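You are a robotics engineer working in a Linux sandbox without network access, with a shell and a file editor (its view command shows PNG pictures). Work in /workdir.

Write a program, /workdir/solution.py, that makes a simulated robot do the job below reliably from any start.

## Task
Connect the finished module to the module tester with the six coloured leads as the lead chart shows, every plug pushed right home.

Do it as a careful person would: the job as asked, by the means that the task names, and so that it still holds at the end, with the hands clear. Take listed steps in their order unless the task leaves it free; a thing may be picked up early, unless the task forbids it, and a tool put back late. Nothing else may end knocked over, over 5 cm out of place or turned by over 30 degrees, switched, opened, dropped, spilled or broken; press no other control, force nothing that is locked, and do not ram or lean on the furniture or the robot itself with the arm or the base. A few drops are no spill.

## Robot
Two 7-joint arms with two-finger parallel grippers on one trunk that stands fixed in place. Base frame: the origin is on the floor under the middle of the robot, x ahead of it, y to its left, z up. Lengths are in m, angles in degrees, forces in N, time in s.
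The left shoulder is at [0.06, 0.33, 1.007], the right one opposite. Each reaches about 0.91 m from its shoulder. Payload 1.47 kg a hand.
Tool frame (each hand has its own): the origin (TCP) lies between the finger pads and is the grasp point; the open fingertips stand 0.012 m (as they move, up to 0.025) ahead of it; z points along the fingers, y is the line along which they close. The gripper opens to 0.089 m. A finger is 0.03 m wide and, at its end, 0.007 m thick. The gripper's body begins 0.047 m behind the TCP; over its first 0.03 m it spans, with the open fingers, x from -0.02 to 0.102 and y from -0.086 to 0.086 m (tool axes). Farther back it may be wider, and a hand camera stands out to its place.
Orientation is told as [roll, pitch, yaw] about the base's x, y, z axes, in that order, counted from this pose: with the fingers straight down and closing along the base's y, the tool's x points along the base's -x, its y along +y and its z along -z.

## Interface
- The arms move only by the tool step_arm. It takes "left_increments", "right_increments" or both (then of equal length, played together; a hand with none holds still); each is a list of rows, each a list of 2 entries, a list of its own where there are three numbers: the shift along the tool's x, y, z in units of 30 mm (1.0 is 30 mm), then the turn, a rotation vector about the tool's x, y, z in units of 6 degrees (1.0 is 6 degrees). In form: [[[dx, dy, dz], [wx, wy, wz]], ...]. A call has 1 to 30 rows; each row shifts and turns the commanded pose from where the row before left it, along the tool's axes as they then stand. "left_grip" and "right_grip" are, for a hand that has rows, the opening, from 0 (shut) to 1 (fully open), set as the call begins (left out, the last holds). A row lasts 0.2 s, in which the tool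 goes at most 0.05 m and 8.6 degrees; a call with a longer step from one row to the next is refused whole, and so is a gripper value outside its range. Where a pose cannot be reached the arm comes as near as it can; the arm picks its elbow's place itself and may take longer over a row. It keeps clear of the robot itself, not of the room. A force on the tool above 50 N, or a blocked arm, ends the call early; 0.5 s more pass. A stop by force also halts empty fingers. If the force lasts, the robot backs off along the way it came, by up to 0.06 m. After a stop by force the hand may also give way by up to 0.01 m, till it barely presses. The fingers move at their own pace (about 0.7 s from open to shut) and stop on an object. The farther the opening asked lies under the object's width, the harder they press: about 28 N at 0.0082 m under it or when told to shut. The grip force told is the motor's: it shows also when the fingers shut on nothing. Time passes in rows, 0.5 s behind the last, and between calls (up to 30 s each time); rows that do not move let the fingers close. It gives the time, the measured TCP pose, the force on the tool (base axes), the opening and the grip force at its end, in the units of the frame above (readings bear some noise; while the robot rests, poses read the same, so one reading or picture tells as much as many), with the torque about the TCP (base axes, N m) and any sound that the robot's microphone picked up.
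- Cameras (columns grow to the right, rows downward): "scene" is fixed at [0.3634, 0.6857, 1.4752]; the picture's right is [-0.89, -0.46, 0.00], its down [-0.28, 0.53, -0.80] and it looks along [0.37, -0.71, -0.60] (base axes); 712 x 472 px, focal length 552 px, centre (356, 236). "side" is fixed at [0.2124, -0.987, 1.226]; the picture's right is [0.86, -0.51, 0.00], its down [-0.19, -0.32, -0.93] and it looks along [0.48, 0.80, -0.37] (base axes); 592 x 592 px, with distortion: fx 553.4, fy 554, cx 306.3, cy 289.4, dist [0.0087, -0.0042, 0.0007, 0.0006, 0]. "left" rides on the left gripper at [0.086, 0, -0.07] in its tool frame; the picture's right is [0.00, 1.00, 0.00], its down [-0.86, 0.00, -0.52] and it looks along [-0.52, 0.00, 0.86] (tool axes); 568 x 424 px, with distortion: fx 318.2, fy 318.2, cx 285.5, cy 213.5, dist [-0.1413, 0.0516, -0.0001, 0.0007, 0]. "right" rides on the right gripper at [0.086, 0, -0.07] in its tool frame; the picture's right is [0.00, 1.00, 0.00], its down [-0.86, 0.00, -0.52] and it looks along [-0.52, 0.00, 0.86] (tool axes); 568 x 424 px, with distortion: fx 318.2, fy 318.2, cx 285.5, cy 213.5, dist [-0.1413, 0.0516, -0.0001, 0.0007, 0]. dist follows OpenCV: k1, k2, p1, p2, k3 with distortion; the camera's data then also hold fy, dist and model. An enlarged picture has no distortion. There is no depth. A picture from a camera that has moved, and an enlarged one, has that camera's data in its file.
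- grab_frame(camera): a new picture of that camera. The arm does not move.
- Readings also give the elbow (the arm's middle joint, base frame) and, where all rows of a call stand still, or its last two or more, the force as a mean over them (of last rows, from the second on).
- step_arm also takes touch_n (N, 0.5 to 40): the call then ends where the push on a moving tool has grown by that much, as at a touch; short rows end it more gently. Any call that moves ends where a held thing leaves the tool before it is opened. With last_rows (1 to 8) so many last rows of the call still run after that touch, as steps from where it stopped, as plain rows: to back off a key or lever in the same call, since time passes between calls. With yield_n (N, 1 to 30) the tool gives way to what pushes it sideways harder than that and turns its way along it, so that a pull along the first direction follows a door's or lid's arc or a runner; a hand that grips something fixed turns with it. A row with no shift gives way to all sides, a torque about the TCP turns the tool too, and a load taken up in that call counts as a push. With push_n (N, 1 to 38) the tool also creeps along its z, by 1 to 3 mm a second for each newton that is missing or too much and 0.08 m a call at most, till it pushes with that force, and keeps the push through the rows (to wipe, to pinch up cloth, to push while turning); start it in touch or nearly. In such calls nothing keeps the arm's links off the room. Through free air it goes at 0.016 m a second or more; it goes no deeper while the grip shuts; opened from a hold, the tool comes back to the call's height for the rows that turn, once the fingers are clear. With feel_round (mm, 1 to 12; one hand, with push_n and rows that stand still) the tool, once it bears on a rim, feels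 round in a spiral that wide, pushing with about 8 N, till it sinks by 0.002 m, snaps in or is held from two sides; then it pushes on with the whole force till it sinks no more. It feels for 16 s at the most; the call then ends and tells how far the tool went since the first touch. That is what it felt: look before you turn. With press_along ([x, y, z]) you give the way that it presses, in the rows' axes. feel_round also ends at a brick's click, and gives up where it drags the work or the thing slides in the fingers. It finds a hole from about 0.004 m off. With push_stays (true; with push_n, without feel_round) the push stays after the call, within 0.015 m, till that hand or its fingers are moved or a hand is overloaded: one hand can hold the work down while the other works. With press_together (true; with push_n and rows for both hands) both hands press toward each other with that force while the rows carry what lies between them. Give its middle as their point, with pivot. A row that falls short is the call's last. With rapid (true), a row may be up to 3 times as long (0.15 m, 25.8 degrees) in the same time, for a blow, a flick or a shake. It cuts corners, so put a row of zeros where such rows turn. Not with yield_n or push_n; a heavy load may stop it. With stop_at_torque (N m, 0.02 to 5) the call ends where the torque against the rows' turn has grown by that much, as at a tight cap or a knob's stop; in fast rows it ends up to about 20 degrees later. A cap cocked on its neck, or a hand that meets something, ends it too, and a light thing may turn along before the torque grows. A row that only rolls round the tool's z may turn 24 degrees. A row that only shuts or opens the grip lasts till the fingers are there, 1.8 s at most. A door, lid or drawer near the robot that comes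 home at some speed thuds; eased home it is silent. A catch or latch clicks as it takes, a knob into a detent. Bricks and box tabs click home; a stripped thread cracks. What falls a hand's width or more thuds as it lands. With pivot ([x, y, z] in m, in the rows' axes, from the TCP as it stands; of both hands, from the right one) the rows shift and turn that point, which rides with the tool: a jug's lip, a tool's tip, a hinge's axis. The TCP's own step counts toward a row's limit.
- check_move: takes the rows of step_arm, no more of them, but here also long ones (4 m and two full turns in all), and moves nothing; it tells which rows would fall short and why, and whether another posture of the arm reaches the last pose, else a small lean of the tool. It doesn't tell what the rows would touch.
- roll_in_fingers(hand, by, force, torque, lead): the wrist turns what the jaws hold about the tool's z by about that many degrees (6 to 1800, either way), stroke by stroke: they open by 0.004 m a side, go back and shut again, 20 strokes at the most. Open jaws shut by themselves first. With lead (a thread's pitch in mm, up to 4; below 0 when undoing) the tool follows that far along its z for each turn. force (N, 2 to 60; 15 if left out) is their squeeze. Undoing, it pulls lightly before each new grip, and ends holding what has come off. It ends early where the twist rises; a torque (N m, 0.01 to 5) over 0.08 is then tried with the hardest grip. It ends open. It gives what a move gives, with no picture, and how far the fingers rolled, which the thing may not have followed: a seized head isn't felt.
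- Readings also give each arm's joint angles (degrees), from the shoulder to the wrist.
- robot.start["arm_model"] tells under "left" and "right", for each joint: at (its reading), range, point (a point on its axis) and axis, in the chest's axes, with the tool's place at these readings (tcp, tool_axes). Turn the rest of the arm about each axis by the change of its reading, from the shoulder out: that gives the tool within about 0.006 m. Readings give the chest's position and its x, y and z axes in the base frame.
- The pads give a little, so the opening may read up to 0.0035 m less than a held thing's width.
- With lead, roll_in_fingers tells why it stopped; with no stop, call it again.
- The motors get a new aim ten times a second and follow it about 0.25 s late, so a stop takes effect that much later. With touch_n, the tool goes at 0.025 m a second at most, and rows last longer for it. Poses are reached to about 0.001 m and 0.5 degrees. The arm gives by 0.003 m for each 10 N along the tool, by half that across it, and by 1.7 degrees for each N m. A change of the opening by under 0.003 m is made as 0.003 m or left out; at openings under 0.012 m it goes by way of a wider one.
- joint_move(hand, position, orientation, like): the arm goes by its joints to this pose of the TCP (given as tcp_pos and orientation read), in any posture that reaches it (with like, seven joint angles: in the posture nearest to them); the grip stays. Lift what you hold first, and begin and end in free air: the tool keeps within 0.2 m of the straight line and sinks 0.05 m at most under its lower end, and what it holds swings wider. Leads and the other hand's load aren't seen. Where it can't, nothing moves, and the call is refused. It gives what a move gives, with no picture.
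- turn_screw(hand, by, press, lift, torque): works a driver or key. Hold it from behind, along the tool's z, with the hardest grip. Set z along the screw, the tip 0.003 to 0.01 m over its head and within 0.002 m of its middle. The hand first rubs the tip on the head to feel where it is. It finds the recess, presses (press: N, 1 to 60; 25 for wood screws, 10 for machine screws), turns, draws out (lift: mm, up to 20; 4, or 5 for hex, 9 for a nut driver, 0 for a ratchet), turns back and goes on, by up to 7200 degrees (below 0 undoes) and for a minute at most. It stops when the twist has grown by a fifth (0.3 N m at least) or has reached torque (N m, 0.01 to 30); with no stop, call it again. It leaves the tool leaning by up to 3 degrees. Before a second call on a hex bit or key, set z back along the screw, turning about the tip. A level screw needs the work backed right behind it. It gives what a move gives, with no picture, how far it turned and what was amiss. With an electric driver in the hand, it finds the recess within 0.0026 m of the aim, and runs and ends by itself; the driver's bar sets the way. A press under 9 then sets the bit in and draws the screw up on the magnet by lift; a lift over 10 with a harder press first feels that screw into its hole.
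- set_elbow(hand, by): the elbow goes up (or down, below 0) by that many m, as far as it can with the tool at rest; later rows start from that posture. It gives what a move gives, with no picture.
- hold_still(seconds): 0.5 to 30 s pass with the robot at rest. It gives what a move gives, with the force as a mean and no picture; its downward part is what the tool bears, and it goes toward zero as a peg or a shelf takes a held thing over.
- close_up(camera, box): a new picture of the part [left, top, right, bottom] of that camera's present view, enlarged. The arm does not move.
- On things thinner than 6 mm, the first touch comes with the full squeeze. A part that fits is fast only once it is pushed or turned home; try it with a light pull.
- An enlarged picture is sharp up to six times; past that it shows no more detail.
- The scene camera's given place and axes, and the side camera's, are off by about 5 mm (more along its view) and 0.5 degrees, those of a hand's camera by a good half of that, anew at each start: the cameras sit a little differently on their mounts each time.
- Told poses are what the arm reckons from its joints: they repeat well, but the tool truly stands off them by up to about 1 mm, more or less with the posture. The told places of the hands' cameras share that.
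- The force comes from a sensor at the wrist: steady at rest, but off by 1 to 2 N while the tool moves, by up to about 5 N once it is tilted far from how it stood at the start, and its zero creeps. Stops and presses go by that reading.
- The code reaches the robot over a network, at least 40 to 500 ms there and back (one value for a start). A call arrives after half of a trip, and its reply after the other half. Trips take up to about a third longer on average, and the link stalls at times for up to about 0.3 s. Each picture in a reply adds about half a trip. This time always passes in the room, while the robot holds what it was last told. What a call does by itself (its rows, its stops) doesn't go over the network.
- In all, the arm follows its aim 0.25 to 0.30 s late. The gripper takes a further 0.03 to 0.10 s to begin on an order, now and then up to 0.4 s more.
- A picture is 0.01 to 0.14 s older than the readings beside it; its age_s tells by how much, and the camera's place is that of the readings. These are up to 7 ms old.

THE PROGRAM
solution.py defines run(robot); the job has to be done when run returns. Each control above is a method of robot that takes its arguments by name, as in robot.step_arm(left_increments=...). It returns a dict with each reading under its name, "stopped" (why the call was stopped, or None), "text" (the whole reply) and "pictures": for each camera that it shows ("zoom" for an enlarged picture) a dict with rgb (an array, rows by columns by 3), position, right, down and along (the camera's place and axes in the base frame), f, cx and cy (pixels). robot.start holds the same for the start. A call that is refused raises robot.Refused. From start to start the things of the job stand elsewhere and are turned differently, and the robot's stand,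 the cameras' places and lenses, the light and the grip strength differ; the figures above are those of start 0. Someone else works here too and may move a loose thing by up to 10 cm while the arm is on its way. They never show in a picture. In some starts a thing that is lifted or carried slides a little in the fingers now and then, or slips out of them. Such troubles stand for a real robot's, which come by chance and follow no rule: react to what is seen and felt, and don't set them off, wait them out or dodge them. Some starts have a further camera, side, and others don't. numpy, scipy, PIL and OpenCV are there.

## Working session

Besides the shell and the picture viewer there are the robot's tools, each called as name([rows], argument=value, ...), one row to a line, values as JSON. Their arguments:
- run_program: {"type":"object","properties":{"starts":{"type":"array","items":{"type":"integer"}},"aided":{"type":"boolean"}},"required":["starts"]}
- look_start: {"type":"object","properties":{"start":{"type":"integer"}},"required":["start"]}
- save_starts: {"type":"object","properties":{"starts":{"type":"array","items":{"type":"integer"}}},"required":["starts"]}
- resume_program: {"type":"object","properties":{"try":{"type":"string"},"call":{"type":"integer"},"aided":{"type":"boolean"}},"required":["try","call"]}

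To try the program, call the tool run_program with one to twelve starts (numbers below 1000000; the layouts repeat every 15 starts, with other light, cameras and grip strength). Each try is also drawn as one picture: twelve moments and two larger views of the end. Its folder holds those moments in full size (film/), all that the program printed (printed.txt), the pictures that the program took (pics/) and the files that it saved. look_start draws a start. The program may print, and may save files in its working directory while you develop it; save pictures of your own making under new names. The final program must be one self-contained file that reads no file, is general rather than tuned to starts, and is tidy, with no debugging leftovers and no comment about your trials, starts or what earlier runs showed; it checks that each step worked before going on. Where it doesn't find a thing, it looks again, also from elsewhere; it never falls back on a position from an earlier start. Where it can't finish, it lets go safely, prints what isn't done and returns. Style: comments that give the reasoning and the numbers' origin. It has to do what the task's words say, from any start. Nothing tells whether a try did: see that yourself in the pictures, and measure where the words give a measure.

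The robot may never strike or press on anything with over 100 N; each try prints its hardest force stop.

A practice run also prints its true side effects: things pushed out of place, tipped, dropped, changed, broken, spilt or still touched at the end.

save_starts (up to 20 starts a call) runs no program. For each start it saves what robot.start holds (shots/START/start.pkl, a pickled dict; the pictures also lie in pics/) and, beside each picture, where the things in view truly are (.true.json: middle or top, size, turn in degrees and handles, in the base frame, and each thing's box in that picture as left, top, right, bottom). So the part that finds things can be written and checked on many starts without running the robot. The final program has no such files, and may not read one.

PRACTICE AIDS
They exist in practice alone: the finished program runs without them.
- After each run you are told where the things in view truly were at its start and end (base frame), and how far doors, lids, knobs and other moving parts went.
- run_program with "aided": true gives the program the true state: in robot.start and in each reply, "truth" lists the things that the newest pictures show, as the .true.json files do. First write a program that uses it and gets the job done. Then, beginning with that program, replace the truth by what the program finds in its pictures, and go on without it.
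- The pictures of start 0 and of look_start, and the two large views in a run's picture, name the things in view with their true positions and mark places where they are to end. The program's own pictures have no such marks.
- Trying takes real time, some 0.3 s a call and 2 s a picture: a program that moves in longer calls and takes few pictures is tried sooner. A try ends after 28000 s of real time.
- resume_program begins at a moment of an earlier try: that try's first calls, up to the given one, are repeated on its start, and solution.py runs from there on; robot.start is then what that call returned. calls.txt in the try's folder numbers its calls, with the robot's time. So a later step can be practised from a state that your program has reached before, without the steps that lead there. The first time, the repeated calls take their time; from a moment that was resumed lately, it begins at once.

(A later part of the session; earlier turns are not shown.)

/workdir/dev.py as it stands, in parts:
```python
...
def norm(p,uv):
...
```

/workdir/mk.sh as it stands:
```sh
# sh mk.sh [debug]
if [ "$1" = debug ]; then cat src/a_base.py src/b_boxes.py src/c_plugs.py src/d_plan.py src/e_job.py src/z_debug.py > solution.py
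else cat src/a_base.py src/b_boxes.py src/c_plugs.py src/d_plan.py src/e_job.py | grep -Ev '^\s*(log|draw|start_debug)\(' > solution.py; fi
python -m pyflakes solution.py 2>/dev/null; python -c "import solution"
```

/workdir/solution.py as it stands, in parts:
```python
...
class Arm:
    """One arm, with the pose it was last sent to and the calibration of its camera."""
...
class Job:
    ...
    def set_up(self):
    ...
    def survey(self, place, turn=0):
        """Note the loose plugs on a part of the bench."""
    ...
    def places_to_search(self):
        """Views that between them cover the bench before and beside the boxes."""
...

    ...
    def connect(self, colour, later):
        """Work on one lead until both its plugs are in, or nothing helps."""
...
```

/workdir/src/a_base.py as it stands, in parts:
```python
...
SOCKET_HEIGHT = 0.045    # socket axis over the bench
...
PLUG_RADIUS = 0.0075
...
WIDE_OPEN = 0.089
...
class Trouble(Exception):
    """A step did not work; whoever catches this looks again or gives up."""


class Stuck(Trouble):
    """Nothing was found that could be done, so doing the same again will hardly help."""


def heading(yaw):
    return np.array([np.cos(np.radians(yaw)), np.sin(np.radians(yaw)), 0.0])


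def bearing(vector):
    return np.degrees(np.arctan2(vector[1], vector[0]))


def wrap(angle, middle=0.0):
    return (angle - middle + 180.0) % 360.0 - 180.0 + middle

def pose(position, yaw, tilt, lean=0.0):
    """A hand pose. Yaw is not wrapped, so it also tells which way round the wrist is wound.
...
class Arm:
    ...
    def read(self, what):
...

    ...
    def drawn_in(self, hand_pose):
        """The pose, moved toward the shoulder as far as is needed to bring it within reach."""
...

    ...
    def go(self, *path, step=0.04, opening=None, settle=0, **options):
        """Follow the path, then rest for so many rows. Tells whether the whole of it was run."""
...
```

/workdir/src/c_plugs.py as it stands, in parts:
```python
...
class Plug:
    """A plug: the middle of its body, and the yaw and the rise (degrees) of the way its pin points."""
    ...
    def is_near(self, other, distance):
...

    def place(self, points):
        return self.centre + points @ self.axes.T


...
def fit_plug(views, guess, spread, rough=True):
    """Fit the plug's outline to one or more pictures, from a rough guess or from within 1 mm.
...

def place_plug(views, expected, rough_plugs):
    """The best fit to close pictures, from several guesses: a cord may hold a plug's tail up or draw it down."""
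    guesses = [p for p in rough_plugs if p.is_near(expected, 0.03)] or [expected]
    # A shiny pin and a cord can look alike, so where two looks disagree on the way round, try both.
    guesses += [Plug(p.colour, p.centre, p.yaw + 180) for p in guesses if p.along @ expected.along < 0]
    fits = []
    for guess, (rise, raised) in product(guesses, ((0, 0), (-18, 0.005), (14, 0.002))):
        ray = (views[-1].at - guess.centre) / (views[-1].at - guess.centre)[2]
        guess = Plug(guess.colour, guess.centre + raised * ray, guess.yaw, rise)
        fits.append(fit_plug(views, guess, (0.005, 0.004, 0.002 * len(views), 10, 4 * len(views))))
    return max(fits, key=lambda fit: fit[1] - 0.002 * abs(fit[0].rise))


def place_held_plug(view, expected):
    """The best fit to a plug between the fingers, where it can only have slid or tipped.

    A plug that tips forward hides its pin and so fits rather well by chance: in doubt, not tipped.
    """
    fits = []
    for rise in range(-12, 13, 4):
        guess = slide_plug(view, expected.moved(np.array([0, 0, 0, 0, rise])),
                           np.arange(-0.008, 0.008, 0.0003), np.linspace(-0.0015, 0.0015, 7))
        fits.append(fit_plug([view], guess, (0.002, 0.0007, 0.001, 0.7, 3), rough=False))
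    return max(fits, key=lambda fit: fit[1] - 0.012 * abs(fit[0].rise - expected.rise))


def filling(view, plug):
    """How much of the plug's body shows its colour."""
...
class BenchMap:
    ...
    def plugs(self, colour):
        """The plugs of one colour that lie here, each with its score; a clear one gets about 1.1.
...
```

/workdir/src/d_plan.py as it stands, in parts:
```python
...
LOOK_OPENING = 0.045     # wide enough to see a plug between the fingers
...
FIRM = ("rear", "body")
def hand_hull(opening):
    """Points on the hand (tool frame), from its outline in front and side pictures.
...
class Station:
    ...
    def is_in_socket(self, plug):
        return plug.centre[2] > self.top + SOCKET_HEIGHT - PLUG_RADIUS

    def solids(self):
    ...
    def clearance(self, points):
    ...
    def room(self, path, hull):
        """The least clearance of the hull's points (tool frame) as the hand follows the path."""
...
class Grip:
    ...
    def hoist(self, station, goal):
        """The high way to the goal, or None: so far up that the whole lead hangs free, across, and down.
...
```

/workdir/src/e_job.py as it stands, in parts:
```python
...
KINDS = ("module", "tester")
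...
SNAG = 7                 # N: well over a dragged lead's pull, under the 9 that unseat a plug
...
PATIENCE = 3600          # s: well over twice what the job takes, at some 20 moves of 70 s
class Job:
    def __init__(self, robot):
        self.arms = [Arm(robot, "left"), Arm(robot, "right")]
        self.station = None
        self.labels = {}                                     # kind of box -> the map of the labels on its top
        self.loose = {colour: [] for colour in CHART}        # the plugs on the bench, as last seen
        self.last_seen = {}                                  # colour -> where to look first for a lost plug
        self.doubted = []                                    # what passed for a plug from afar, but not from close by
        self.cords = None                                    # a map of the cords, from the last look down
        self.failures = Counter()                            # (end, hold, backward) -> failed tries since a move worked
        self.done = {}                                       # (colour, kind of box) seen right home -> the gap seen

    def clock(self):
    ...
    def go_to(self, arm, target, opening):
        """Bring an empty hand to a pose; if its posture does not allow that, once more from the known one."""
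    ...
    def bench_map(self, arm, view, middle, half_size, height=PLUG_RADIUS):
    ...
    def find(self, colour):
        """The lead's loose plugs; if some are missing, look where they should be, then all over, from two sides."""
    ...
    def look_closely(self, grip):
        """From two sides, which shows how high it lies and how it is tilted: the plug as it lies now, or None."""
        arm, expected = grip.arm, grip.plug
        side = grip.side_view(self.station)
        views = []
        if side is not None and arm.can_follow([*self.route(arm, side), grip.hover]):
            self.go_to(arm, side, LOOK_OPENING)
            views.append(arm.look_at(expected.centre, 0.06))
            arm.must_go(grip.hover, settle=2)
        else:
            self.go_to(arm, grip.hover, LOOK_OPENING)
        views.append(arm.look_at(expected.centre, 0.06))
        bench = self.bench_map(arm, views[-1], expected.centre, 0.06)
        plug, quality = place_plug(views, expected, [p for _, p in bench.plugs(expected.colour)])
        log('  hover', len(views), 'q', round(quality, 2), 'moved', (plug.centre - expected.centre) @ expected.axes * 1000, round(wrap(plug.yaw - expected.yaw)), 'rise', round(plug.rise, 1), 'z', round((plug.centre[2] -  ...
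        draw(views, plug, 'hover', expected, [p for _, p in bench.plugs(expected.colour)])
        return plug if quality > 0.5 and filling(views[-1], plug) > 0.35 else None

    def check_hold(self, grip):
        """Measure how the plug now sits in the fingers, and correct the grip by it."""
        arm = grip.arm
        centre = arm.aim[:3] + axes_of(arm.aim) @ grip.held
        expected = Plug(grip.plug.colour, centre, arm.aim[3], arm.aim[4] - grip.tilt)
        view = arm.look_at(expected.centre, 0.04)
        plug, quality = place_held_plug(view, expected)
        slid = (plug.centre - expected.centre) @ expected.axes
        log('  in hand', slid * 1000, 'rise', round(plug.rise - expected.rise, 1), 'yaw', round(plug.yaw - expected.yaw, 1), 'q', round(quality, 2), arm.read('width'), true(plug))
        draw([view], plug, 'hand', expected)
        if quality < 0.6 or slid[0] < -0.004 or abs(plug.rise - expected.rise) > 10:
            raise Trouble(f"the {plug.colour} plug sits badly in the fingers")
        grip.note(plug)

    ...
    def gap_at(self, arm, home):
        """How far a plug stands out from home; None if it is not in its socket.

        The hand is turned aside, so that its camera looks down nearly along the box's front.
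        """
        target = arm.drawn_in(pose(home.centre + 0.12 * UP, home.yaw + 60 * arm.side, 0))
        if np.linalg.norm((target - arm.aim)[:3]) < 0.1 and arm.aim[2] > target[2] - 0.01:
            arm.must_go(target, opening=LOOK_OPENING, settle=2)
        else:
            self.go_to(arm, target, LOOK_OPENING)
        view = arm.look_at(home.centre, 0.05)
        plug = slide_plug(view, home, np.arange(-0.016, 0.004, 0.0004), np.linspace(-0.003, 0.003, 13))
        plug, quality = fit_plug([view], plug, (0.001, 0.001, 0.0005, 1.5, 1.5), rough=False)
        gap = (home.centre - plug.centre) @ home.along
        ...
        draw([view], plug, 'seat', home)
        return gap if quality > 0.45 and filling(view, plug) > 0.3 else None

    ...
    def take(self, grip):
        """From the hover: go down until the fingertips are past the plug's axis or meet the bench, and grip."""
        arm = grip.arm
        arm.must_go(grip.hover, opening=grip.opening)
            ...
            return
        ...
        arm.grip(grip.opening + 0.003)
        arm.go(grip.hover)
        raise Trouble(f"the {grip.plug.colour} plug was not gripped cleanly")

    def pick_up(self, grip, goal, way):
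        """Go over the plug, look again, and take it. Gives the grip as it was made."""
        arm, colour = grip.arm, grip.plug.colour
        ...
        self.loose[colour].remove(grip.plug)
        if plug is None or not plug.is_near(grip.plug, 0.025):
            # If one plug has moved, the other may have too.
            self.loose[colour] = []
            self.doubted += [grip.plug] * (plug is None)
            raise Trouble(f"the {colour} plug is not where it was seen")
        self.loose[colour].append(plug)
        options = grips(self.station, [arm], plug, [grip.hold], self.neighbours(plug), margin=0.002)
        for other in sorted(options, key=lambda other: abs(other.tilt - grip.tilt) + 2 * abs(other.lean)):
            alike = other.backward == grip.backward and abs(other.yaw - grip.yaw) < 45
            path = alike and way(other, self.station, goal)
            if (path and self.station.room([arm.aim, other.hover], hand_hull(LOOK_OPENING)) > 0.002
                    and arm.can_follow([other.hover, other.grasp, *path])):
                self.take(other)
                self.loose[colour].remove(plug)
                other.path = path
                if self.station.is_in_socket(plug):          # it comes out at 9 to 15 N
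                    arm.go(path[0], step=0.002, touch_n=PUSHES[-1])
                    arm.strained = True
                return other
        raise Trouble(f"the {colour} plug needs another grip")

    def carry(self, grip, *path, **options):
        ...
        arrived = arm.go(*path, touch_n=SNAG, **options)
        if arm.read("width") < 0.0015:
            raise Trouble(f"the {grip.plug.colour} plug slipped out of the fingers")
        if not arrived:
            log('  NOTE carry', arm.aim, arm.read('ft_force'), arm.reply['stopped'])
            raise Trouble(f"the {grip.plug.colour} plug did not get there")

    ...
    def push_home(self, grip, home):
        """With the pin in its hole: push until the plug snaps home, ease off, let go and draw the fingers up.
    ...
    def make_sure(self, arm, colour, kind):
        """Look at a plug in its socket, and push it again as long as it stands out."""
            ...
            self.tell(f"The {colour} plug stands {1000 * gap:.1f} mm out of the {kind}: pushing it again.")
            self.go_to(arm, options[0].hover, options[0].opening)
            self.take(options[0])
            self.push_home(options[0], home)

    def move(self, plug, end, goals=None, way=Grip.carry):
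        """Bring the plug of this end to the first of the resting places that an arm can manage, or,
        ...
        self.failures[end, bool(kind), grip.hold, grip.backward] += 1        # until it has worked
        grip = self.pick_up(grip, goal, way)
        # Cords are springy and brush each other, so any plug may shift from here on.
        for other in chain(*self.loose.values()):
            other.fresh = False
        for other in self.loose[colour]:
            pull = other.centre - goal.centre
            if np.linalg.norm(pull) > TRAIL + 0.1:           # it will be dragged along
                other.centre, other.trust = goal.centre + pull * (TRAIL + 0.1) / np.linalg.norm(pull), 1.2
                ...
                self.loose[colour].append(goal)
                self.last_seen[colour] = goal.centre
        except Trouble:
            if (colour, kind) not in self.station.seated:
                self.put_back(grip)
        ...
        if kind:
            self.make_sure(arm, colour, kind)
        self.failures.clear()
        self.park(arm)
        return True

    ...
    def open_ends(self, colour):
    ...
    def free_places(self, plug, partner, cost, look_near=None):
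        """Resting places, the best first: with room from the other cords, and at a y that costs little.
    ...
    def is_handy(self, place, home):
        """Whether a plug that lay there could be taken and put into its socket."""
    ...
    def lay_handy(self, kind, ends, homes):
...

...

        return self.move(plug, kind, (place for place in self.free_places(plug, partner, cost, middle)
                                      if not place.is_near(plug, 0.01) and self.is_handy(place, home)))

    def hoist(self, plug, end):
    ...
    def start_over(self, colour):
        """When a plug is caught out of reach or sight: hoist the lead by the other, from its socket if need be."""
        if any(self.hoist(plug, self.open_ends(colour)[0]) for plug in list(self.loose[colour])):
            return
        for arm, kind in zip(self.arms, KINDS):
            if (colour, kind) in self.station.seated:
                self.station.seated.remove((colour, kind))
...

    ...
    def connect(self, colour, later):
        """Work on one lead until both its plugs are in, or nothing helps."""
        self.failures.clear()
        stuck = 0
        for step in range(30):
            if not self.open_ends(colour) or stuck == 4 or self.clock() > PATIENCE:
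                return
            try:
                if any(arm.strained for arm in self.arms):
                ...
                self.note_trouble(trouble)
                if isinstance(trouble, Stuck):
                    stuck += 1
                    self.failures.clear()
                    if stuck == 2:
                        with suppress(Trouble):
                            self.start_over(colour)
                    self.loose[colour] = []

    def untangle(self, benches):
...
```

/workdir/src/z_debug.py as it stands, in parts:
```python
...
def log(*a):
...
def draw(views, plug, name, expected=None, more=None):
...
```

```bash
cd /workdir && python - <<'E'
def sub(p, *pairs):
    s=open(p).read()
    for a,b in pairs:
        assert s.count(a)==1,(p,a,s.count(a))
        s=s.replace(a,b)
    open(p,'w').write(s)

sub('src/a_base.py',
('''    """A step did not work; whoever catches this looks again or gives up."""


class Stuck(Trouble):
    """Nothing was found that could be done, so doing the same again will hardly help."""
''','''    """A step did not work; whoever catches this looks again or gives up."""
    weight = 1               # at 8 in all, a lead is begun anew


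class Covered(Trouble):
    """The fingers landed on something that lies over the plug."""


class Caught(Trouble):
    """A carried plug was held back by a cord; each further pull puts the other leads at risk."""
    weight = 4


class Stuck(Trouble):
    """Nothing was found that could be done, so doing the same again will hardly help."""
    weight = 4
'''))

sub('src/c_plugs.py',
('''    """The best fit to close pictures, from several guesses: a cord may hold a plug's tail up or draw it down."""
    guesses = [p for p in rough_plugs if p.is_near(expected, 0.03)] or [expected]
''','''    """The best fit to close pictures, from several guesses at the plug's rise and its height over the bench.

    Its cord may hold its tail up or draw it down, and it may hang on other cords, as high as the sockets.
    """
    guesses = [p for p in rough_plugs if p.is_near(expected, 0.035)] or [expected]
'''),
('''    for guess, (rise, raised) in product(guesses, ((0, 0), (-18, 0.005), (14, 0.002))):
        ray = (views[-1].at - guess.centre) / (views[-1].at - guess.centre)[2]
        guess = Plug(guess.colour, guess.centre + raised * ray, guess.yaw, rise)
        fits.append(fit_plug(views, guess, (0.005, 0.004, 0.002 * len(views), 10, 4 * len(views))))
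    return max(fits, key=lambda fit: fit[1] - 0.002 * abs(fit[0].rise))
''','''    for ways in (((0, 0), (-18, 0.005), (14, 0.002)), product((0, -18), np.arange(0.012, 0.05, 0.008))):
        for guess, (rise, raised) in product(guesses, ways):
            ray = (views[-1].at - guess.centre) / (views[-1].at - guess.centre)[2]
            plug, quality = fit_plug(views, Plug(guess.colour, guess.centre + raised * ray, guess.yaw, rise),
                                     (0.005, 0.004, 0.002 * len(views), 10, 4 * len(views)))
            # The lead's other plug may lie right beside this one, and fit as well.
            doubt = 0.002 * abs(plug.rise) + 2 * raised + 8 * np.linalg.norm(guess.centre - expected.centre)
            fits.append((quality - doubt, plug, quality))
        _, plug, quality = max(fits, key=lambda fit: fit[0])
        if quality > 0.7:
            break
    return plug, quality
'''))

sub('src/d_plan.py',
('''        return plug.centre[2] > self.top + SOCKET_HEIGHT - PLUG_RADIUS
''','''        return plug.centre[2] > self.top + SOCKET_HEIGHT - PLUG_RADIUS and self.clearance(plug.tip) < 0.002
'''))

sub('src/e_job.py',
('''        self.done = {}  ''','''        self.laid = []                                       # where plugs were laid since one last went into a socket
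        self.done = {}  '''),
("if quality < 0.6 or slid[0] < -0.004 or","if quality < 0.6 or abs(slid[0]) > 0.004 or"),
("return gap if quality > 0.45 and filling(view, plug) > 0.3 else None","return gap if quality > 0.45 and filling(view, plug) > 0.55 else None"),
('''        arm.go(grip.hover)
        raise Trouble(f"the {grip.plug.colour} plug was not gripped cleanly")
''','''        arm.go(grip.hover)
        if short > 0.0065:
            raise Covered(f"the fingers do not get down to the {grip.plug.colour} plug")
        raise Trouble(f"the {grip.plug.colour} plug was not gripped cleanly")
'''),
('''        if plug is None or not plug.is_near(grip.plug, 0.025):
''','''        # From afar it was taken to lie on the bench, so one that hangs higher seemed farther off.
        if plug is None or not plug.is_near(grip.plug, 0.025 + 1.5 * abs(plug.centre[2] - grip.plug.centre[2])):
'''),
('''        if arm.read("width") < 0.0015:
            raise Trouble(f"the {grip.plug.colour} plug slipped out of the fingers")
''','''        if arm.read("width") < 0.0015 or "left the tool" in (arm.reply["stopped"] or ""):
            raise Trouble(f"the {grip.plug.colour} plug slipped out of the fingers")
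'''),
('''raise Trouble(f"the {grip.plug.colour} plug did not get there")''','''raise Caught(f"the {grip.plug.colour} plug did not get there")'''),
('''        self.loose[colour] = []
        self.last_seen[colour] = arm.aim[:3]
''','''        self.loose[colour] = []
        self.last_seen[colour] = arm.aim[:3]
        self.come_clear(arm)

    def come_clear(self, arm):
        """A cord that has caught may still hang on the hand, and would drag a box along. So rise slowly
        until any cord would be taut; if one holds, give it slack, shake it off and rise again."""
        x, y, _, yaw, *_ = arm.aim
        for turn, tilt, opening in ((60, 0, WIDE_OPEN), (-25, 30, 0.0), (90, -25, WIDE_OPEN), (0, 0, LOOK_OPENING)):
            if (arm.go(arm.drawn_in(pose([x, y, self.station.top + 0.3], *arm.aim[3:])), touch_n=SNAG)
                    or not arm.reply["stopped"]):
                return
            log('  NOTE hooked', arm.aim, arm.read('ft_force'))
            slack = pose([x, y, max(arm.aim[2] - 0.06, self.station.top + 0.14)], yaw + turn * arm.side, tilt)
            if self.station.room([arm.aim, slack], hand_hull(WIDE_OPEN)) > 0.003:
                arm.go(slack, opening=opening, touch_n=2 * SNAG)
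'''),
('''            self.go_to(arm, options[0].hover, options[0].opening)
            self.take(options[0])
            self.push_home(options[0], home)
''','''            with suppress(Trouble):                          # the next look will tell
                self.go_to(arm, options[0].hover, options[0].opening)
                self.take(options[0])
                self.push_home(options[0], home)
'''),
('''        grip = self.pick_up(grip, goal, way)
''','''        try:
            grip = self.pick_up(grip, goal, way)
        except Covered:                      # the firm holds overlap, so what covers one will cover the other
            alike = FIRM if grip.hold in FIRM else [grip.hold]
            self.failures.update(product([end], (True, False), alike, (True, False)))
            raise
'''),
('''                self.last_seen[colour] = goal.centre
''','''                self.last_seen[colour] = goal.centre
                self.laid.append(goal)
'''),
('''            self.make_sure(arm, colour, kind)
        self.failures.clear()
''','''            self.make_sure(arm, colour, kind)
            self.laid.clear()
        self.failures.clear()
'''),
('''        return self.move(plug, kind, (place for place in self.free_places(plug, partner, cost, middle)
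                                      if not place.is_near(plug, 0.01) and self.is_handy(place, home)))
''','''        # From where it was laid before, its cord has drawn it away, and would again.
        tried = [place for place in self.laid if place.colour == plug.colour]
        places = (place for place in self.free_places(plug, partner, cost, middle)
                  if not place.is_near(plug, 0.01) and not any(place.is_near(other, 0.03) for other in tried))
        return len(tried) < 4 and self.move(plug, kind, (place for place in places if self.is_handy(place, home)))
'''),
('''        """When a plug is caught out of reach or sight: hoist the lead by the other, from its socket if need be."""
        if any(self.hoist(plug, self.open_ends(colour)[0]) for plug in list(self.loose[colour])):
            return
        for arm, kind in zip(self.arms, KINDS):
''','''        """When a plug is caught, or out of reach or sight: hoist the lead by the other, from its socket if need be."""
        self.failures.clear()
        self.laid.clear()
        caught = self.last_seen.get(colour, self.station.gap)
        for arm, kind in zip(self.arms, KINDS):
'''),
('''                self.loose[colour] = []
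                self.make_sure(arm, colour, kind)
''','''                self.loose[colour] = []
                self.make_sure(arm, colour, kind)
        for plug in sorted(self.loose[colour] or self.find(colour), key=lambda p: -np.linalg.norm(p.centre - caught)):
            if self.hoist(plug, self.open_ends(colour)[0]):
                return
'''),
('''        """Work on one lead until both its plugs are in, or nothing helps."""
        self.failures.clear()
        stuck = 0
        for step in range(30):
            if not self.open_ends(colour) or stuck == 4 or self.clock() > PATIENCE:
                return
''','''        """Work on one lead until both its plugs are in, or nothing helps: later leads would bury it."""
        self.failures.clear()
        setbacks, new_starts = Counter(), 0      # by the number of ends still open
        for step in range(60):
            still_open = len(self.open_ends(colour))
            if not still_open or self.clock() > PATIENCE:
                return
'''),
('''                if isinstance(trouble, Stuck):
                    stuck += 1
                    self.failures.clear()
                    if stuck == 2:
                        with suppress(Trouble):
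                            self.start_over(colour)
                    self.loose[colour] = []
''','''                setbacks[still_open] += trouble.weight
                if setbacks[still_open] >= 8 and self.open_ends(colour):
                    if new_starts == 2:
                        return
                    setbacks, new_starts = Counter(), new_starts + 1
                    with suppress(Trouble):
                        self.start_over(colour)
                if isinstance(trouble, Stuck) or not setbacks:
                    self.failures.clear()
                    self.loose[colour] = []
'''))
E
sh mk.sh debug; cat t14.py | head -40
```

```text
from dv import *
import sys,time
G=src('a_base','b_boxes','c_plugs','d_plan','e_job'); globals().update(G)
class R: start=pickle.load(open('shots/0/start.pkl','rb'))
L=pickle.load(open('layouts.pkl','rb'))
for s in sorted(L):
    job=Job(R); st=job.station=Station(*[Box(k,*v) for k,v in L[s][0].items()])
    job.loose={c:[Plug(c,*p) for p in ps] for c,ps in L[s][1].items()}
    print('layout',s,'gap',st.gap[:2].round(3))
    for c in ('green','yellow','blue','red'):
        out=[]
        if len(job.loose[c])<2: print('   ',c,'missing'); continue
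        for kind,p in job.ends(c).items():
            gs=grips(st,job.arms,p,['body','rear','cone','pin'],[q for q in job.loose[c] if q is not p])
            out.append(f"{kind[0]} {(p.centre-st.gap)[:2].round(2)} {p.yaw:.0f}: "+' '.join(f"{g.arm.name[0]}{g.hold[0]}{'B' if g.backward else 'F'}{g.tilt}/{g.lean}" for g in gs[:3])+f" n{len(gs)}")
        print('   ',c,' || '.join(out))
```

```bash
cd /workdir && cat dv.py | head -30; nproc; cat > t19.py <<'E'
from dv import *
import sys,time,glob
from multiprocessing import Pool
def load(d):
    G={}
    exec(''.join(open(f'{d}/{n}.py').read() for n in ('a_base','b_boxes','c_plugs')),G); return G
N,O=load('src'),load('old/src025')
def mk(G,f):
    vs,e,more,_=pickle.load(open(f,'rb'))
    views=[]
    for v in vs:
        w=G['View'].__new__(G['View']); w.__dict__.update(v); w.rgb=v['rgb'].astype('f4'); views.append(w)
    P=lambda d:G['Plug'](d['colour'],d['centre'],d['yaw'],d['rise'])
    return views,P(e),[P(m) for m in more]
def one(f):
    cv2.setNumThreads(1)
    a=mk(O,f); po,qo=O['place_plug'](*a)
    t=time.time(); a=mk(N,f); pn,qn=N['place_plug'](*a); t=time.time()-t
    d=np.linalg.norm(po.centre-pn.centre)*1000
    if d>1.0 or abs(po.rise-pn.rise)>5 or qn<0.7:
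        return f"{f[5:]} n{len(a[0])} old q{qo:.2f} z{(po.centre[2]-.74)*1000:.0f} r{po.rise:.0f} | new q{qn:.2f} z{(pn.centre[2]-.74)*1000:.0f} r{pn.rise:.0f} d{d:.1f} moved {np.linalg.norm(pn.centre-a[1].centre)*1000:.0f} t{t:.1f}"
if __name__=='__main__':
    fs=sorted(glob.glob('runs/025_start*/d*_hover_*.pkl'))
    fs=[f for f in fs if not ('start38' in f and 75<int(f.split('/d')[1][:3])<155)]
    print(len(fs))
    with Pool(4) as p:
        for r in p.imap(one,fs):
            if r: print(r,flush=True)
E
OMP_NUM_THREADS=1 timeout 560 python t19.py
```

```text
import json, glob, pickle, numpy as np, cv2, os
np.set_printoptions(precision=3, suppress=True, linewidth=170)
def src(*names):
    g={}; exec(compile(''.join(open(f'/workdir/src/{n}.py').read() for n in names),'sol','exec'),g); return g
def loadpic(f):
    f=f.replace('.png','').replace('.json','')
    p=json.load(open(f+'.json')); p={k:(np.array(v) if isinstance(v,list) else v) for k,v in p.items()}
    p['rgb']=cv2.imread(f+'.png')[...,::-1].copy(); return p
def truth(s):
    seen={}
    for f in glob.glob(f'/workdir/shots/{s%15}/pics/*.true.json'):
        for t in json.load(open(f))['things']:
            if 'plug' in t['name']: seen[(t['name'].split()[0],tuple(t['centre']))]=t['yaw']+90
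    return [(k[0],np.array(k[1]),v) for k,v in seen.items()]
def save(name,im): cv2.imwrite(name,np.clip(im,0,255).astype('u1')[...,::-1])
2
324
025_start15/d002_hover_black.pkl n1 old q0.64 z10 r12 | new q0.62 z8 r4 d2.3 moved 7 t2.1
025_start15/d056_hover_red.pkl n2 old q0.89 z6 r-1 | new q0.85 z7 r-1 d24.7 moved 2 t1.3
025_start15/d057_hover_red.pkl n2 old q0.88 z7 r-0 | new q0.87 z7 r-1 d24.5 moved 1 t1.2
025_start15/d058_hover_red.pkl n2 old q0.89 z7 r-2 | new q0.88 z7 r-0 d24.6 moved 1 t1.4
025_start15/d080_hover_yellow.pkl n2 old q0.44 z18 r-12 | new q0.89 z9 r-8 d39.7 moved 30 t0.9
025_start15/d086_hover_yellow.pkl n2 old q0.67 z8 r-5 | new q0.67 z8 r-5 d0.0 moved 4 t3.3
025_start24/d055_hover_yellow.pkl n2 old q0.58 z7 r8 | new q0.69 z8 r-1 d3.5 moved 7 t8.6
025_start29/d018_hover_black.pkl n2 old q0.69 z6 r0 | new q0.69 z6 r0 d0.0 moved 5 t3.8
025_start34/d001_hover_black.pkl n2 old q0.57 z9 r3 | new q0.57 z9 r3 d0.0 moved 5 t3.2
025_start38/d039_hover_yellow.pkl n2 old q0.65 z8 r-0 | new q0.65 z8 r-0 d0.0 moved 3 t3.9
025_start38/d064_hover_red.pkl n2 old q0.44 z11 r-13 | new q0.87 z31 r10 d22.3 moved 29 t3.2
025_start38/d065_hover_red.pkl n2 old q0.45 z12 r-13 | new q0.83 z31 r10 d21.6 moved 28 t3.4
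025_start38/d066_hover_red.pkl n2 old q0.42 z9 r7 | new q0.42 z9 r7 d0.0 moved 6 t3.2
025_start38/d067_hover_red.pkl n2 old q0.44 z12 r14 | new q0.88 z31 r9 d22.0 moved 28 t3.3
025_start38/d068_hover_red.pkl n2 old q0.34 z18 r-5 | new q0.82 z32 r10 d14.9 moved 28 t3.6
025_start38/d069_hover_red.pkl n2 old q0.45 z12 r-13 | new q0.45 z12 r-13 d0.0 moved 8 t3.7
025_start38/d070_hover_red.pkl n2 old q0.33 z18 r-5 | new q0.84 z31 r10 d14.7 moved 28 t3.6
025_start38/d071_hover_red.pkl n2 old q0.43 z12 r-14 | new q0.43 z12 r-14 d0.0 moved 8 t3.7
025_start38/d072_hover_red.pkl n2 old q0.33 z20 r0 | new q0.82 z31 r10 d11.8 moved 28 t3.5
025_start38/d073_hover_red.pkl n2 old q0.40 z9 r5 | new q0.43 z17 r0 d17.2 moved 15 t3.6
025_start38/d074_hover_red.pkl n2 old q0.39 z20 r-7 | new q0.84 z31 r10 d11.4 moved 28 t3.4
025_start38/d075_hover_red.pkl n2 old q0.44 z11 r-16 | new q0.44 z11 r-16 d0.0 moved 7 t3.5
025_start38/d155_hover_red.pkl n2 old q0.40 z11 r-13 | new q0.40 z11 r-13 d0.0 moved 7 t3.4
025_start38/d156_hover_red.pkl n2 old q0.42 z9 r7 | new q0.47 z18 r-16 d16.1 moved 15 t3.3
025_start38/d157_hover_red.pkl n2 old q0.32 z19 r-3 | new q0.85 z31 r10 d13.1 moved 28 t3.4
025_start38/d158_hover_red.pkl n2 old q0.56 z28 r6 | new q0.88 z32 r8 d4.0 moved 28 t3.3
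```

```bash
cd /workdir && python - <<'E'
s=open('src/c_plugs.py').read()
a=s.index('def place_plug('); b=s.index('def place_held_plug(')
s=s[:a]+'''def place_plug(views, expected, benches):
    """The best fit to close pictures, from several guesses: a cord may hold a plug's tail up or draw it down.

    benches are maps of the last picture at rising heights, since a plug may also hang on other cords.
    """
    fits = []
    for level, bench in enumerate(benches):
        guesses = [p for _, p in bench.plugs(expected.colour) if p.apart(expected) < 0.035] + [expected] * (level == 0)
        guesses = guesses[:max(len(guesses) - (level == 0), 1)]
        # A shiny pin and a cord can look alike, so where two looks disagree on the way round, try both.
        guesses += [Plug(p.colour, p.centre, p.yaw + 180) for p in guesses if p.along @ expected.along < 0]
        for guess, (rise, raised) in product(guesses, ((0, 0), (-18, 0.005), (14, 0.002))):
            ray = (views[-1].at - guess.centre) / (views[-1].at - guess.centre)[2]
            plug, quality = fit_plug(views, Plug(guess.colour, guess.centre + raised * ray, guess.yaw, rise),
                                     (0.005, 0.004, 0.002 * len(views), 10, 4 * len(views)))
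            # The lead's other plug may lie right beside this one, and fit as well.
            fits.append((quality - 0.002 * abs(plug.rise) - 0.02 * level - 6 * guess.apart(expected), plug, quality))
        _, plug, quality = max(fits, key=lambda fit: fit[0])
        if quality > 0.7:
            break
    return plug, quality


'''+s[b:]
s=s.replace('''        guesses = [p for _, p in bench.plugs(expected.colour) if p.apart(expected) < 0.035] + [expected] * (level == 0)
        guesses = guesses[:max(len(guesses) - (level == 0), 1)]
''','''        guesses = [p for _, p in bench.plugs(expected.colour) if p.apart(expected) < 0.035] or [expected] * (not fits)
''')
s=s.replace('''    def place(self, points):
''','''    def apart(self, other):
        """The distance as seen from above."""
        return np.linalg.norm((self.centre - other.centre)[:2])

    def place(self, points):
''')
open('src/c_plugs.py','w').write(s)
s=open('src/e_job.py').read()
a='''        bench = self.bench_map(arm, views[-1], expected.centre, 0.06)
        plug, quality = place_plug(views, expected, [p for _, p in bench.plugs(expected.colour)])
'''
assert a in s
s=s.replace(a,'''        plug, quality = place_plug(views, expected, (self.bench_map(arm, views[-1], expected.centre, 0.06, height)
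                                                     for height in (PLUG_RADIUS, 0.019, 0.031, 0.043)))
''')
s=s.replace("draw(views, plug, 'hover', expected, [p for _, p in bench.plugs(expected.colour)])","draw(views, plug, 'hover', expected)")
a='''        # From afar it was taken to lie on the bench, so one that hangs higher seemed farther off.
        if plug is None or not plug.is_near(grip.plug, 0.025 + 1.5 * abs(plug.centre[2] - grip.plug.centre[2])):
'''
assert a in s
s=s.replace(a,'''        # From afar it was taken to lie on the bench, so one that hangs higher seemed farther off.
        if plug is None or plug.apart(grip.plug) > 0.025 + abs(plug.centre[2] - grip.plug.centre[2]):
''')
open('src/e_job.py','w').write(s)
s=open('t19.py').read()
s=s.replace("pn,qn=N['place_plug'](*a)","pn,qn=N['place_plug'](a[0],a[1],(N['BenchMap'](a[0][-1],np.zeros(a[0][-1].rgb.shape[:2],bool),np.r_[a[1].centre[:2],.7405+h],.06) for h in (.0075,.019,.031,.043)))").replace('Pool(4)','Pool(2)')
open('t19.py','w').write(s)
E
sh mk.sh debug; OMP_NUM_THREADS=1 timeout 560 python t19.py
```

```text
324
025_start15/d002_hover_black.pkl n1 old q0.64 z10 r12 | new q0.64 z8 r3 d2.1 moved 6 t1.5
025_start15/d036_hover_yellow.pkl n2 old q0.83 z45 r1 | new q0.89 z11 r-16 d44.1 moved 44 t1.2
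025_start15/d056_hover_red.pkl n2 old q0.89 z6 r-1 | new q0.85 z7 r-0 d24.7 moved 2 t0.7
025_start15/d057_hover_red.pkl n2 old q0.88 z7 r-0 | new q0.87 z7 r-1 d24.5 moved 1 t0.7
025_start15/d058_hover_red.pkl n2 old q0.89 z7 r-2 | new q0.87 z7 r-0 d24.6 moved 1 t0.7
025_start15/d080_hover_yellow.pkl n2 old q0.44 z18 r-12 | new q0.89 z9 r-8 d39.8 moved 30 t0.5
025_start15/d086_hover_yellow.pkl n2 old q0.67 z8 r-5 | new q0.85 z8 r-4 d2.9 moved 1 t0.5
025_start24/d042_hover_yellow.pkl n2 old q0.87 z45 r2 | new q0.78 z44 r-4 d1.1 moved 1 t1.9
025_start24/d055_hover_yellow.pkl n2 old q0.58 z7 r8 | new q0.89 z7 r0 d4.0 moved 1 t1.3
025_start25/d006_hover_black.pkl n1 old q0.86 z7 r-12 | new q0.82 z7 r1 d0.9 moved 2 t0.3
025_start29/d023_hover_green.pkl n2 old q0.88 z4 r-4 | new q0.88 z5 r2 d1.2 moved 2 t0.4
025_start34/d001_hover_black.pkl n2 old q0.57 z9 r3 | new q0.56 z9 r2 d0.7 moved 4 t2.4
025_start34/d048_hover_red.pkl n1 old q0.81 z7 r1 | new q0.82 z9 r6 d2.3 moved 2 t0.4
025_start38/d039_hover_yellow.pkl n2 old q0.65 z8 r-0 | new q0.75 z8 r1 d1.4 moved 2 t1.2
025_start38/d064_hover_red.pkl n2 old q0.44 z11 r-13 | new q0.86 z31 r10 d22.2 moved 29 t1.2
025_start38/d065_hover_red.pkl n2 old q0.45 z12 r-13 | new q0.86 z31 r10 d21.6 moved 28 t1.1
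025_start38/d066_hover_red.pkl n2 old q0.42 z9 r7 | new q0.88 z31 r10 d25.6 moved 28 t0.9
025_start38/d067_hover_red.pkl n2 old q0.44 z12 r14 | new q0.88 z31 r10 d22.0 moved 28 t1.4
025_start38/d068_hover_red.pkl n2 old q0.34 z18 r-5 | new q0.82 z32 r10 d14.9 moved 28 t1.0
025_start38/d069_hover_red.pkl n2 old q0.45 z12 r-13 | new q0.88 z32 r10 d22.5 moved 29 t1.0
025_start38/d070_hover_red.pkl n2 old q0.33 z18 r-5 | new q0.81 z31 r10 d14.6 moved 28 t0.9
025_start38/d071_hover_red.pkl n2 old q0.43 z12 r-14 | new q0.88 z32 r10 d21.8 moved 29 t1.0
025_start38/d072_hover_red.pkl n2 old q0.33 z20 r0 | new q0.81 z31 r10 d11.9 moved 28 t0.9
025_start38/d073_hover_red.pkl n2 old q0.40 z9 r5 | new q0.88 z32 r10 d26.5 moved 29 t0.9
025_start38/d074_hover_red.pkl n2 old q0.39 z20 r-7 | new q0.83 z31 r10 d11.5 moved 28 t1.2
025_start38/d075_hover_red.pkl n2 old q0.44 z11 r-16 | new q0.89 z32 r10 d22.9 moved 29 t0.9
025_start38/d155_hover_red.pkl n2 old q0.40 z11 r-13 | new q0.87 z31 r9 d22.4 moved 28 t1.3
025_start38/d156_hover_red.pkl n2 old q0.42 z9 r7 | new q0.87 z32 r9 d26.2 moved 29 t0.9
025_start38/d157_hover_red.pkl n2 old q0.32 z19 r-3 | new q0.81 z31 r10 d12.9 moved 27 t0.9
025_start38/d158_hover_red.pkl n2 old q0.56 z28 r6 | new q0.89 z32 r8 d4.0 moved 28 t0.8
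```

```bash
cd /workdir && python - <<'E'
def sub(p, *pairs):
    s=open(p).read()
    for a,b in pairs:
        assert s.count(a)==1,(p,a,s.count(a))
        s=s.replace(a,b)
    open(p,'w').write(s)
sub('src/c_plugs.py',("if p.apart(expected) < 0.035] or [expected] * (not fits)","if p.apart(expected) < 0.035] + [expected] * (not fits)"))
sub('src/e_job.py',('''        plug, quality = place_plug(views, expected, (self.bench_map(arm, views[-1], expected.centre, 0.06, height)
                                                     for height in (PLUG_RADIUS, 0.019, 0.031, 0.043)))
''','''        heights = np.arange(expected.centre[2] - self.station.top, SOCKET_HEIGHT + 0.01, 0.012)
        plug, quality = place_plug(views, expected, (self.bench_map(arm, views[-1], expected.centre, 0.06, height)
                                                     for height in heights))
'''.replace("np.arange(expected.centre[2] - self.station.top, SOCKET_HEIGHT + 0.01, 0.012)","expected.centre[2] - self.station.top + 0.012 * np.arange(4)")))
sub('t19.py',("np.r_[a[1].centre[:2],.7405+h],.06) for h in (.0075,.019,.031,.043)","a[1].centre+[0,0,h],.06) for h in (0,.012,.024,.036)"))
E
sh mk.sh debug; OMP_NUM_THREADS=1 timeout 560 python t19.py | grep -v '38/d0[67]\|38/d15'
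```

```text
324
025_start15/d002_hover_black.pkl n1 old q0.64 z10 r12 | new q0.75 z9 r2 d3.4 moved 5 t0.7
025_start15/d056_hover_red.pkl n2 old q0.89 z6 r-1 | new q0.85 z7 r-1 d24.7 moved 2 t1.1
025_start15/d057_hover_red.pkl n2 old q0.88 z7 r-0 | new q0.88 z7 r-1 d24.5 moved 1 t1.1
025_start15/d058_hover_red.pkl n2 old q0.89 z7 r-2 | new q0.88 z7 r-0 d24.6 moved 1 t1.0
025_start15/d080_hover_yellow.pkl n2 old q0.44 z18 r-12 | new q0.89 z9 r-8 d39.7 moved 30 t0.8
025_start15/d086_hover_yellow.pkl n2 old q0.67 z8 r-5 | new q0.85 z8 r-4 d2.9 moved 1 t0.8
025_start24/d055_hover_yellow.pkl n2 old q0.58 z7 r8 | new q0.89 z7 r1 d4.1 moved 1 t1.2
025_start29/d023_hover_green.pkl n2 old q0.88 z4 r-4 | new q0.88 z5 r2 d1.1 moved 2 t0.7
025_start34/d001_hover_black.pkl n2 old q0.57 z9 r3 | new q0.79 z6 r-4 d4.1 moved 2 t0.8
025_start34/d048_hover_red.pkl n1 old q0.81 z7 r1 | new q0.81 z9 r6 d2.0 moved 1 t0.4
025_start38/d039_hover_yellow.pkl n2 old q0.65 z8 r-0 | new q0.78 z8 r1 d1.7 moved 2 t1.2
```

```bash
cd /workdir && cat > src/x_back.py <<'E'


def work(self):
    self.set_up()
    for place in self.places_to_search():
        self.survey(place)
    real_carry, real_go = Job.carry, Arm.go
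    def carry(self, grip, *path, **o):
        real_carry(self, grip, *path[:3], **o)
        raise Caught('test')
    Job.carry = carry
    real_clear = Job.come_clear
    def come_clear(self, arm):
        n = [0]
        def go(a, *path, **o):
            if o.get('touch_n') == SNAG and n[0] < 3:
                n[0] += 1
                real_go(a, pose([*path[0][:2], self.station.top + 0.2], *path[0][3:]), **o)
                a.reply = dict(a.reply, stopped='test'); return False
            r = real_go(a, *path, **o); log('   go', path[-1], a.aim, r, a.reply['stopped']); return r
        Arm.go = go
        real_clear(self, arm)
        Arm.go = real_go
    Job.come_clear = come_clear
    count = [0]
    real_over = Job.start_over
    def start_over(self, colour):
        Job.carry, Job.come_clear = real_carry, real_clear
        real_over(self, colour)
        self.survey(self.places_to_search()[0])
        raise Trouble('x')
    Job.start_over = start_over
    global PATIENCE
    PATIENCE = 330
    self.connect('white', [])
Job.work = work
E
sh mk.sh debug; cat src/x_back.py >> solution.py; python -c "import solution"
```

```text
(no output)
```

run_program(starts=[1006,1011], aided=true)

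```text
start 1006: the program ran to its end; ended at 396 s after 134 calls; force stops 0; side effects: none; picture: runs/026_start1006/film.png
truly, at the start (base frame, m): black test lead middle [0.544, 0.189, 0.743]; black test plug middle [0.628, 0.092, 0.747], turned -151.0 degrees; black test plug middle [0.579, 0.066, 0.747], turned -151.0 degrees; blue test lead middle [0.639, 0.469, 0.743]; blue test plug middle [0.768, 0.469, 0.747], turned -103.0 degrees; blue test plug middle [0.755, 0.415, 0.747], turned -103.0 degrees; green test lead middle [0.712, -0.387, 0.743]; green test plug middle [0.827, -0.331, 0.747], turned -77.0 degrees; green test plug middle [0.84, -0.385, 0.747], turned -78.0 degrees; yellow test lead middle [0.683, 0.317, 0.743]; yellow test plug middle [0.805, 0.357, 0.747], turned -85.0 degrees; yellow test plug middle [0.81, 0.301, 0.747], turned -85.0 degrees; red test lead middle [0.635, -0.47, 0.743]; red test plug middle [0.752, -0.42, 0.747], turned -81.0 degrees; red test plug middle [0.763, -0.468, 0.747], turned -77.0 degrees; white test lead middle [0.575, -0.212, 0.743]
truly, at the end (base frame, m): black test lead middle [0.544, 0.189, 0.743]; black test plug middle [0.628, 0.092, 0.747], turned -151.0 degrees; black test plug middle [0.579, 0.066, 0.747], turned -151.0 degrees; blue test lead middle [0.639, 0.469, 0.743]; blue test plug middle [0.768, 0.469, 0.747], turned -103.0 degrees; blue test plug middle [0.755, 0.415, 0.747], turned -103.0 degrees; green test lead middle [0.712, -0.387, 0.743]; green test plug middle [0.827, -0.331, 0.747], turned -77.0 degrees; green test plug middle [0.84, -0.385, 0.747], turned -78.0 degrees; yellow test lead middle [0.683, 0.317, 0.743]; yellow test plug middle [0.805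, 0.357, 0.747], turned -85.0 degrees; yellow test plug middle [0.81, 0.301, 0.747], turned -85.0 degrees; red test lead middle [0.635, -0.47, 0.743]; red test plug middle [0.752, -0.42, 0.748], turned -81.0 degrees; red test plug middle [0.763, -0.468, 0.747], turned -77.0 degrees; white test lead middle [0.7, -0.447, 0.748]
  105 s  The left hand takes the white plug for the module by its rear, to plug it in.
  181 s  Looking again: test.
  191 s  The left hand takes the white plug for the module by its rear, to plug it in.
  265 s  Looking again: test.
  283 s  Lifting the white lead clear of the others.
  283 s  The right hand takes the white plug for the module by its body, to lay it at [ 0.829 -0.425].
  396 s  Not done: black in B-, black in COM, blue in B1, blue in V1, green in B2, green in V2, yellow in B3, yellow in V3, red in B+, red in V4, white in NTC, white in TEMP.

start 1011: the program ran to its end; ended at 346 s after 134 calls; force stops 0; side effects: none; picture: runs/026_start1011/film.png
truly, at the start (base frame, m): black test lead middle [0.639, 0.241, 0.743]; black test plug middle [0.619, 0.114, 0.747], turned 158.0 degrees; black test plug middle [0.567, 0.135, 0.747], turned 158.0 degrees; blue test lead middle [0.737, 0.469, 0.743]; blue test plug middle [0.824, 0.476, 0.747], turned -52.0 degrees; blue test plug middle [0.859, 0.432, 0.747], turned -52.0 degrees; green test lead middle [0.693, -0.257, 0.743]; green test plug middle [0.818, -0.228, 0.747], turned -90.0 degrees; green test plug middle [0.818, -0.284, 0.747], turned -90.0 degrees; yellow test lead middle [0.627, 0.42, 0.743]; yellow test plug middle [0.752, 0.447, 0.747], turned -92.0 degrees; yellow test plug middle [0.753, 0.394, 0.747], turned -89.0 degrees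; red test lead middle [0.781, -0.325, 0.743]; red test plug middle [0.912, -0.34, 0.747], turned -124.0 degrees; red test plug middle [0.881, -0.387, 0.747], turned -124.0 degrees; white test lead middle [0.577, -0.125, 0.743]
truly, at the end (base frame, m): black test lead middle [0.639, 0.241, 0.743]; black test plug middle [0.619, 0.114, 0.747], turned 158.0 degrees; black test plug middle [0.567, 0.135, 0.747], turned 158.0 degrees; blue test lead middle [0.737, 0.469, 0.743]; blue test plug middle [0.824, 0.476, 0.747], turned -52.0 degrees; blue test plug middle [0.859, 0.432, 0.747], turned -52.0 degrees; green test lead middle [0.693, -0.256, 0.743]; green test plug middle [0.818, -0.227, 0.748], turned -90.0 degrees; green test plug middle [0.818, -0.284, 0.748], turned -90.0 degrees; yellow test lead middle [0.627, 0.42, 0.743]; yellow test plug middle [0.752, 0.447, 0.747], turned -92.0 degrees; yellow test plug middle [0.753, 0.394, 0.747], turned -89.0 degrees; red test lead middle [0.781, -0.325, 0.743]; red test plug middle [0.912, -0.34, 0.747], turned -124.0 degrees; red test plug middle [0.881, -0.387, 0.747], turned -124.0 degrees; white test lead middle [0.71, -0.278, 0.747]
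   83 s  The left hand takes the white plug for the module by its rear, to plug it in.
  153 s  Looking again: test.
  162 s  The left hand takes the white plug for the module by its rear, to plug it in.
  229 s  Looking again: test.
  244 s  Lifting the white lead clear of the others.
  244 s  The right hand takes the white plug for the module by its body, to lay it at [ 0.843 -0.259].
  346 s  Not done: black in B-, black in COM, blue in B1, blue in V1, green in B2, green in V2, yellow in B3, yellow in V3, red in B+, red in V4, white in NTC, white in TEMP.
```

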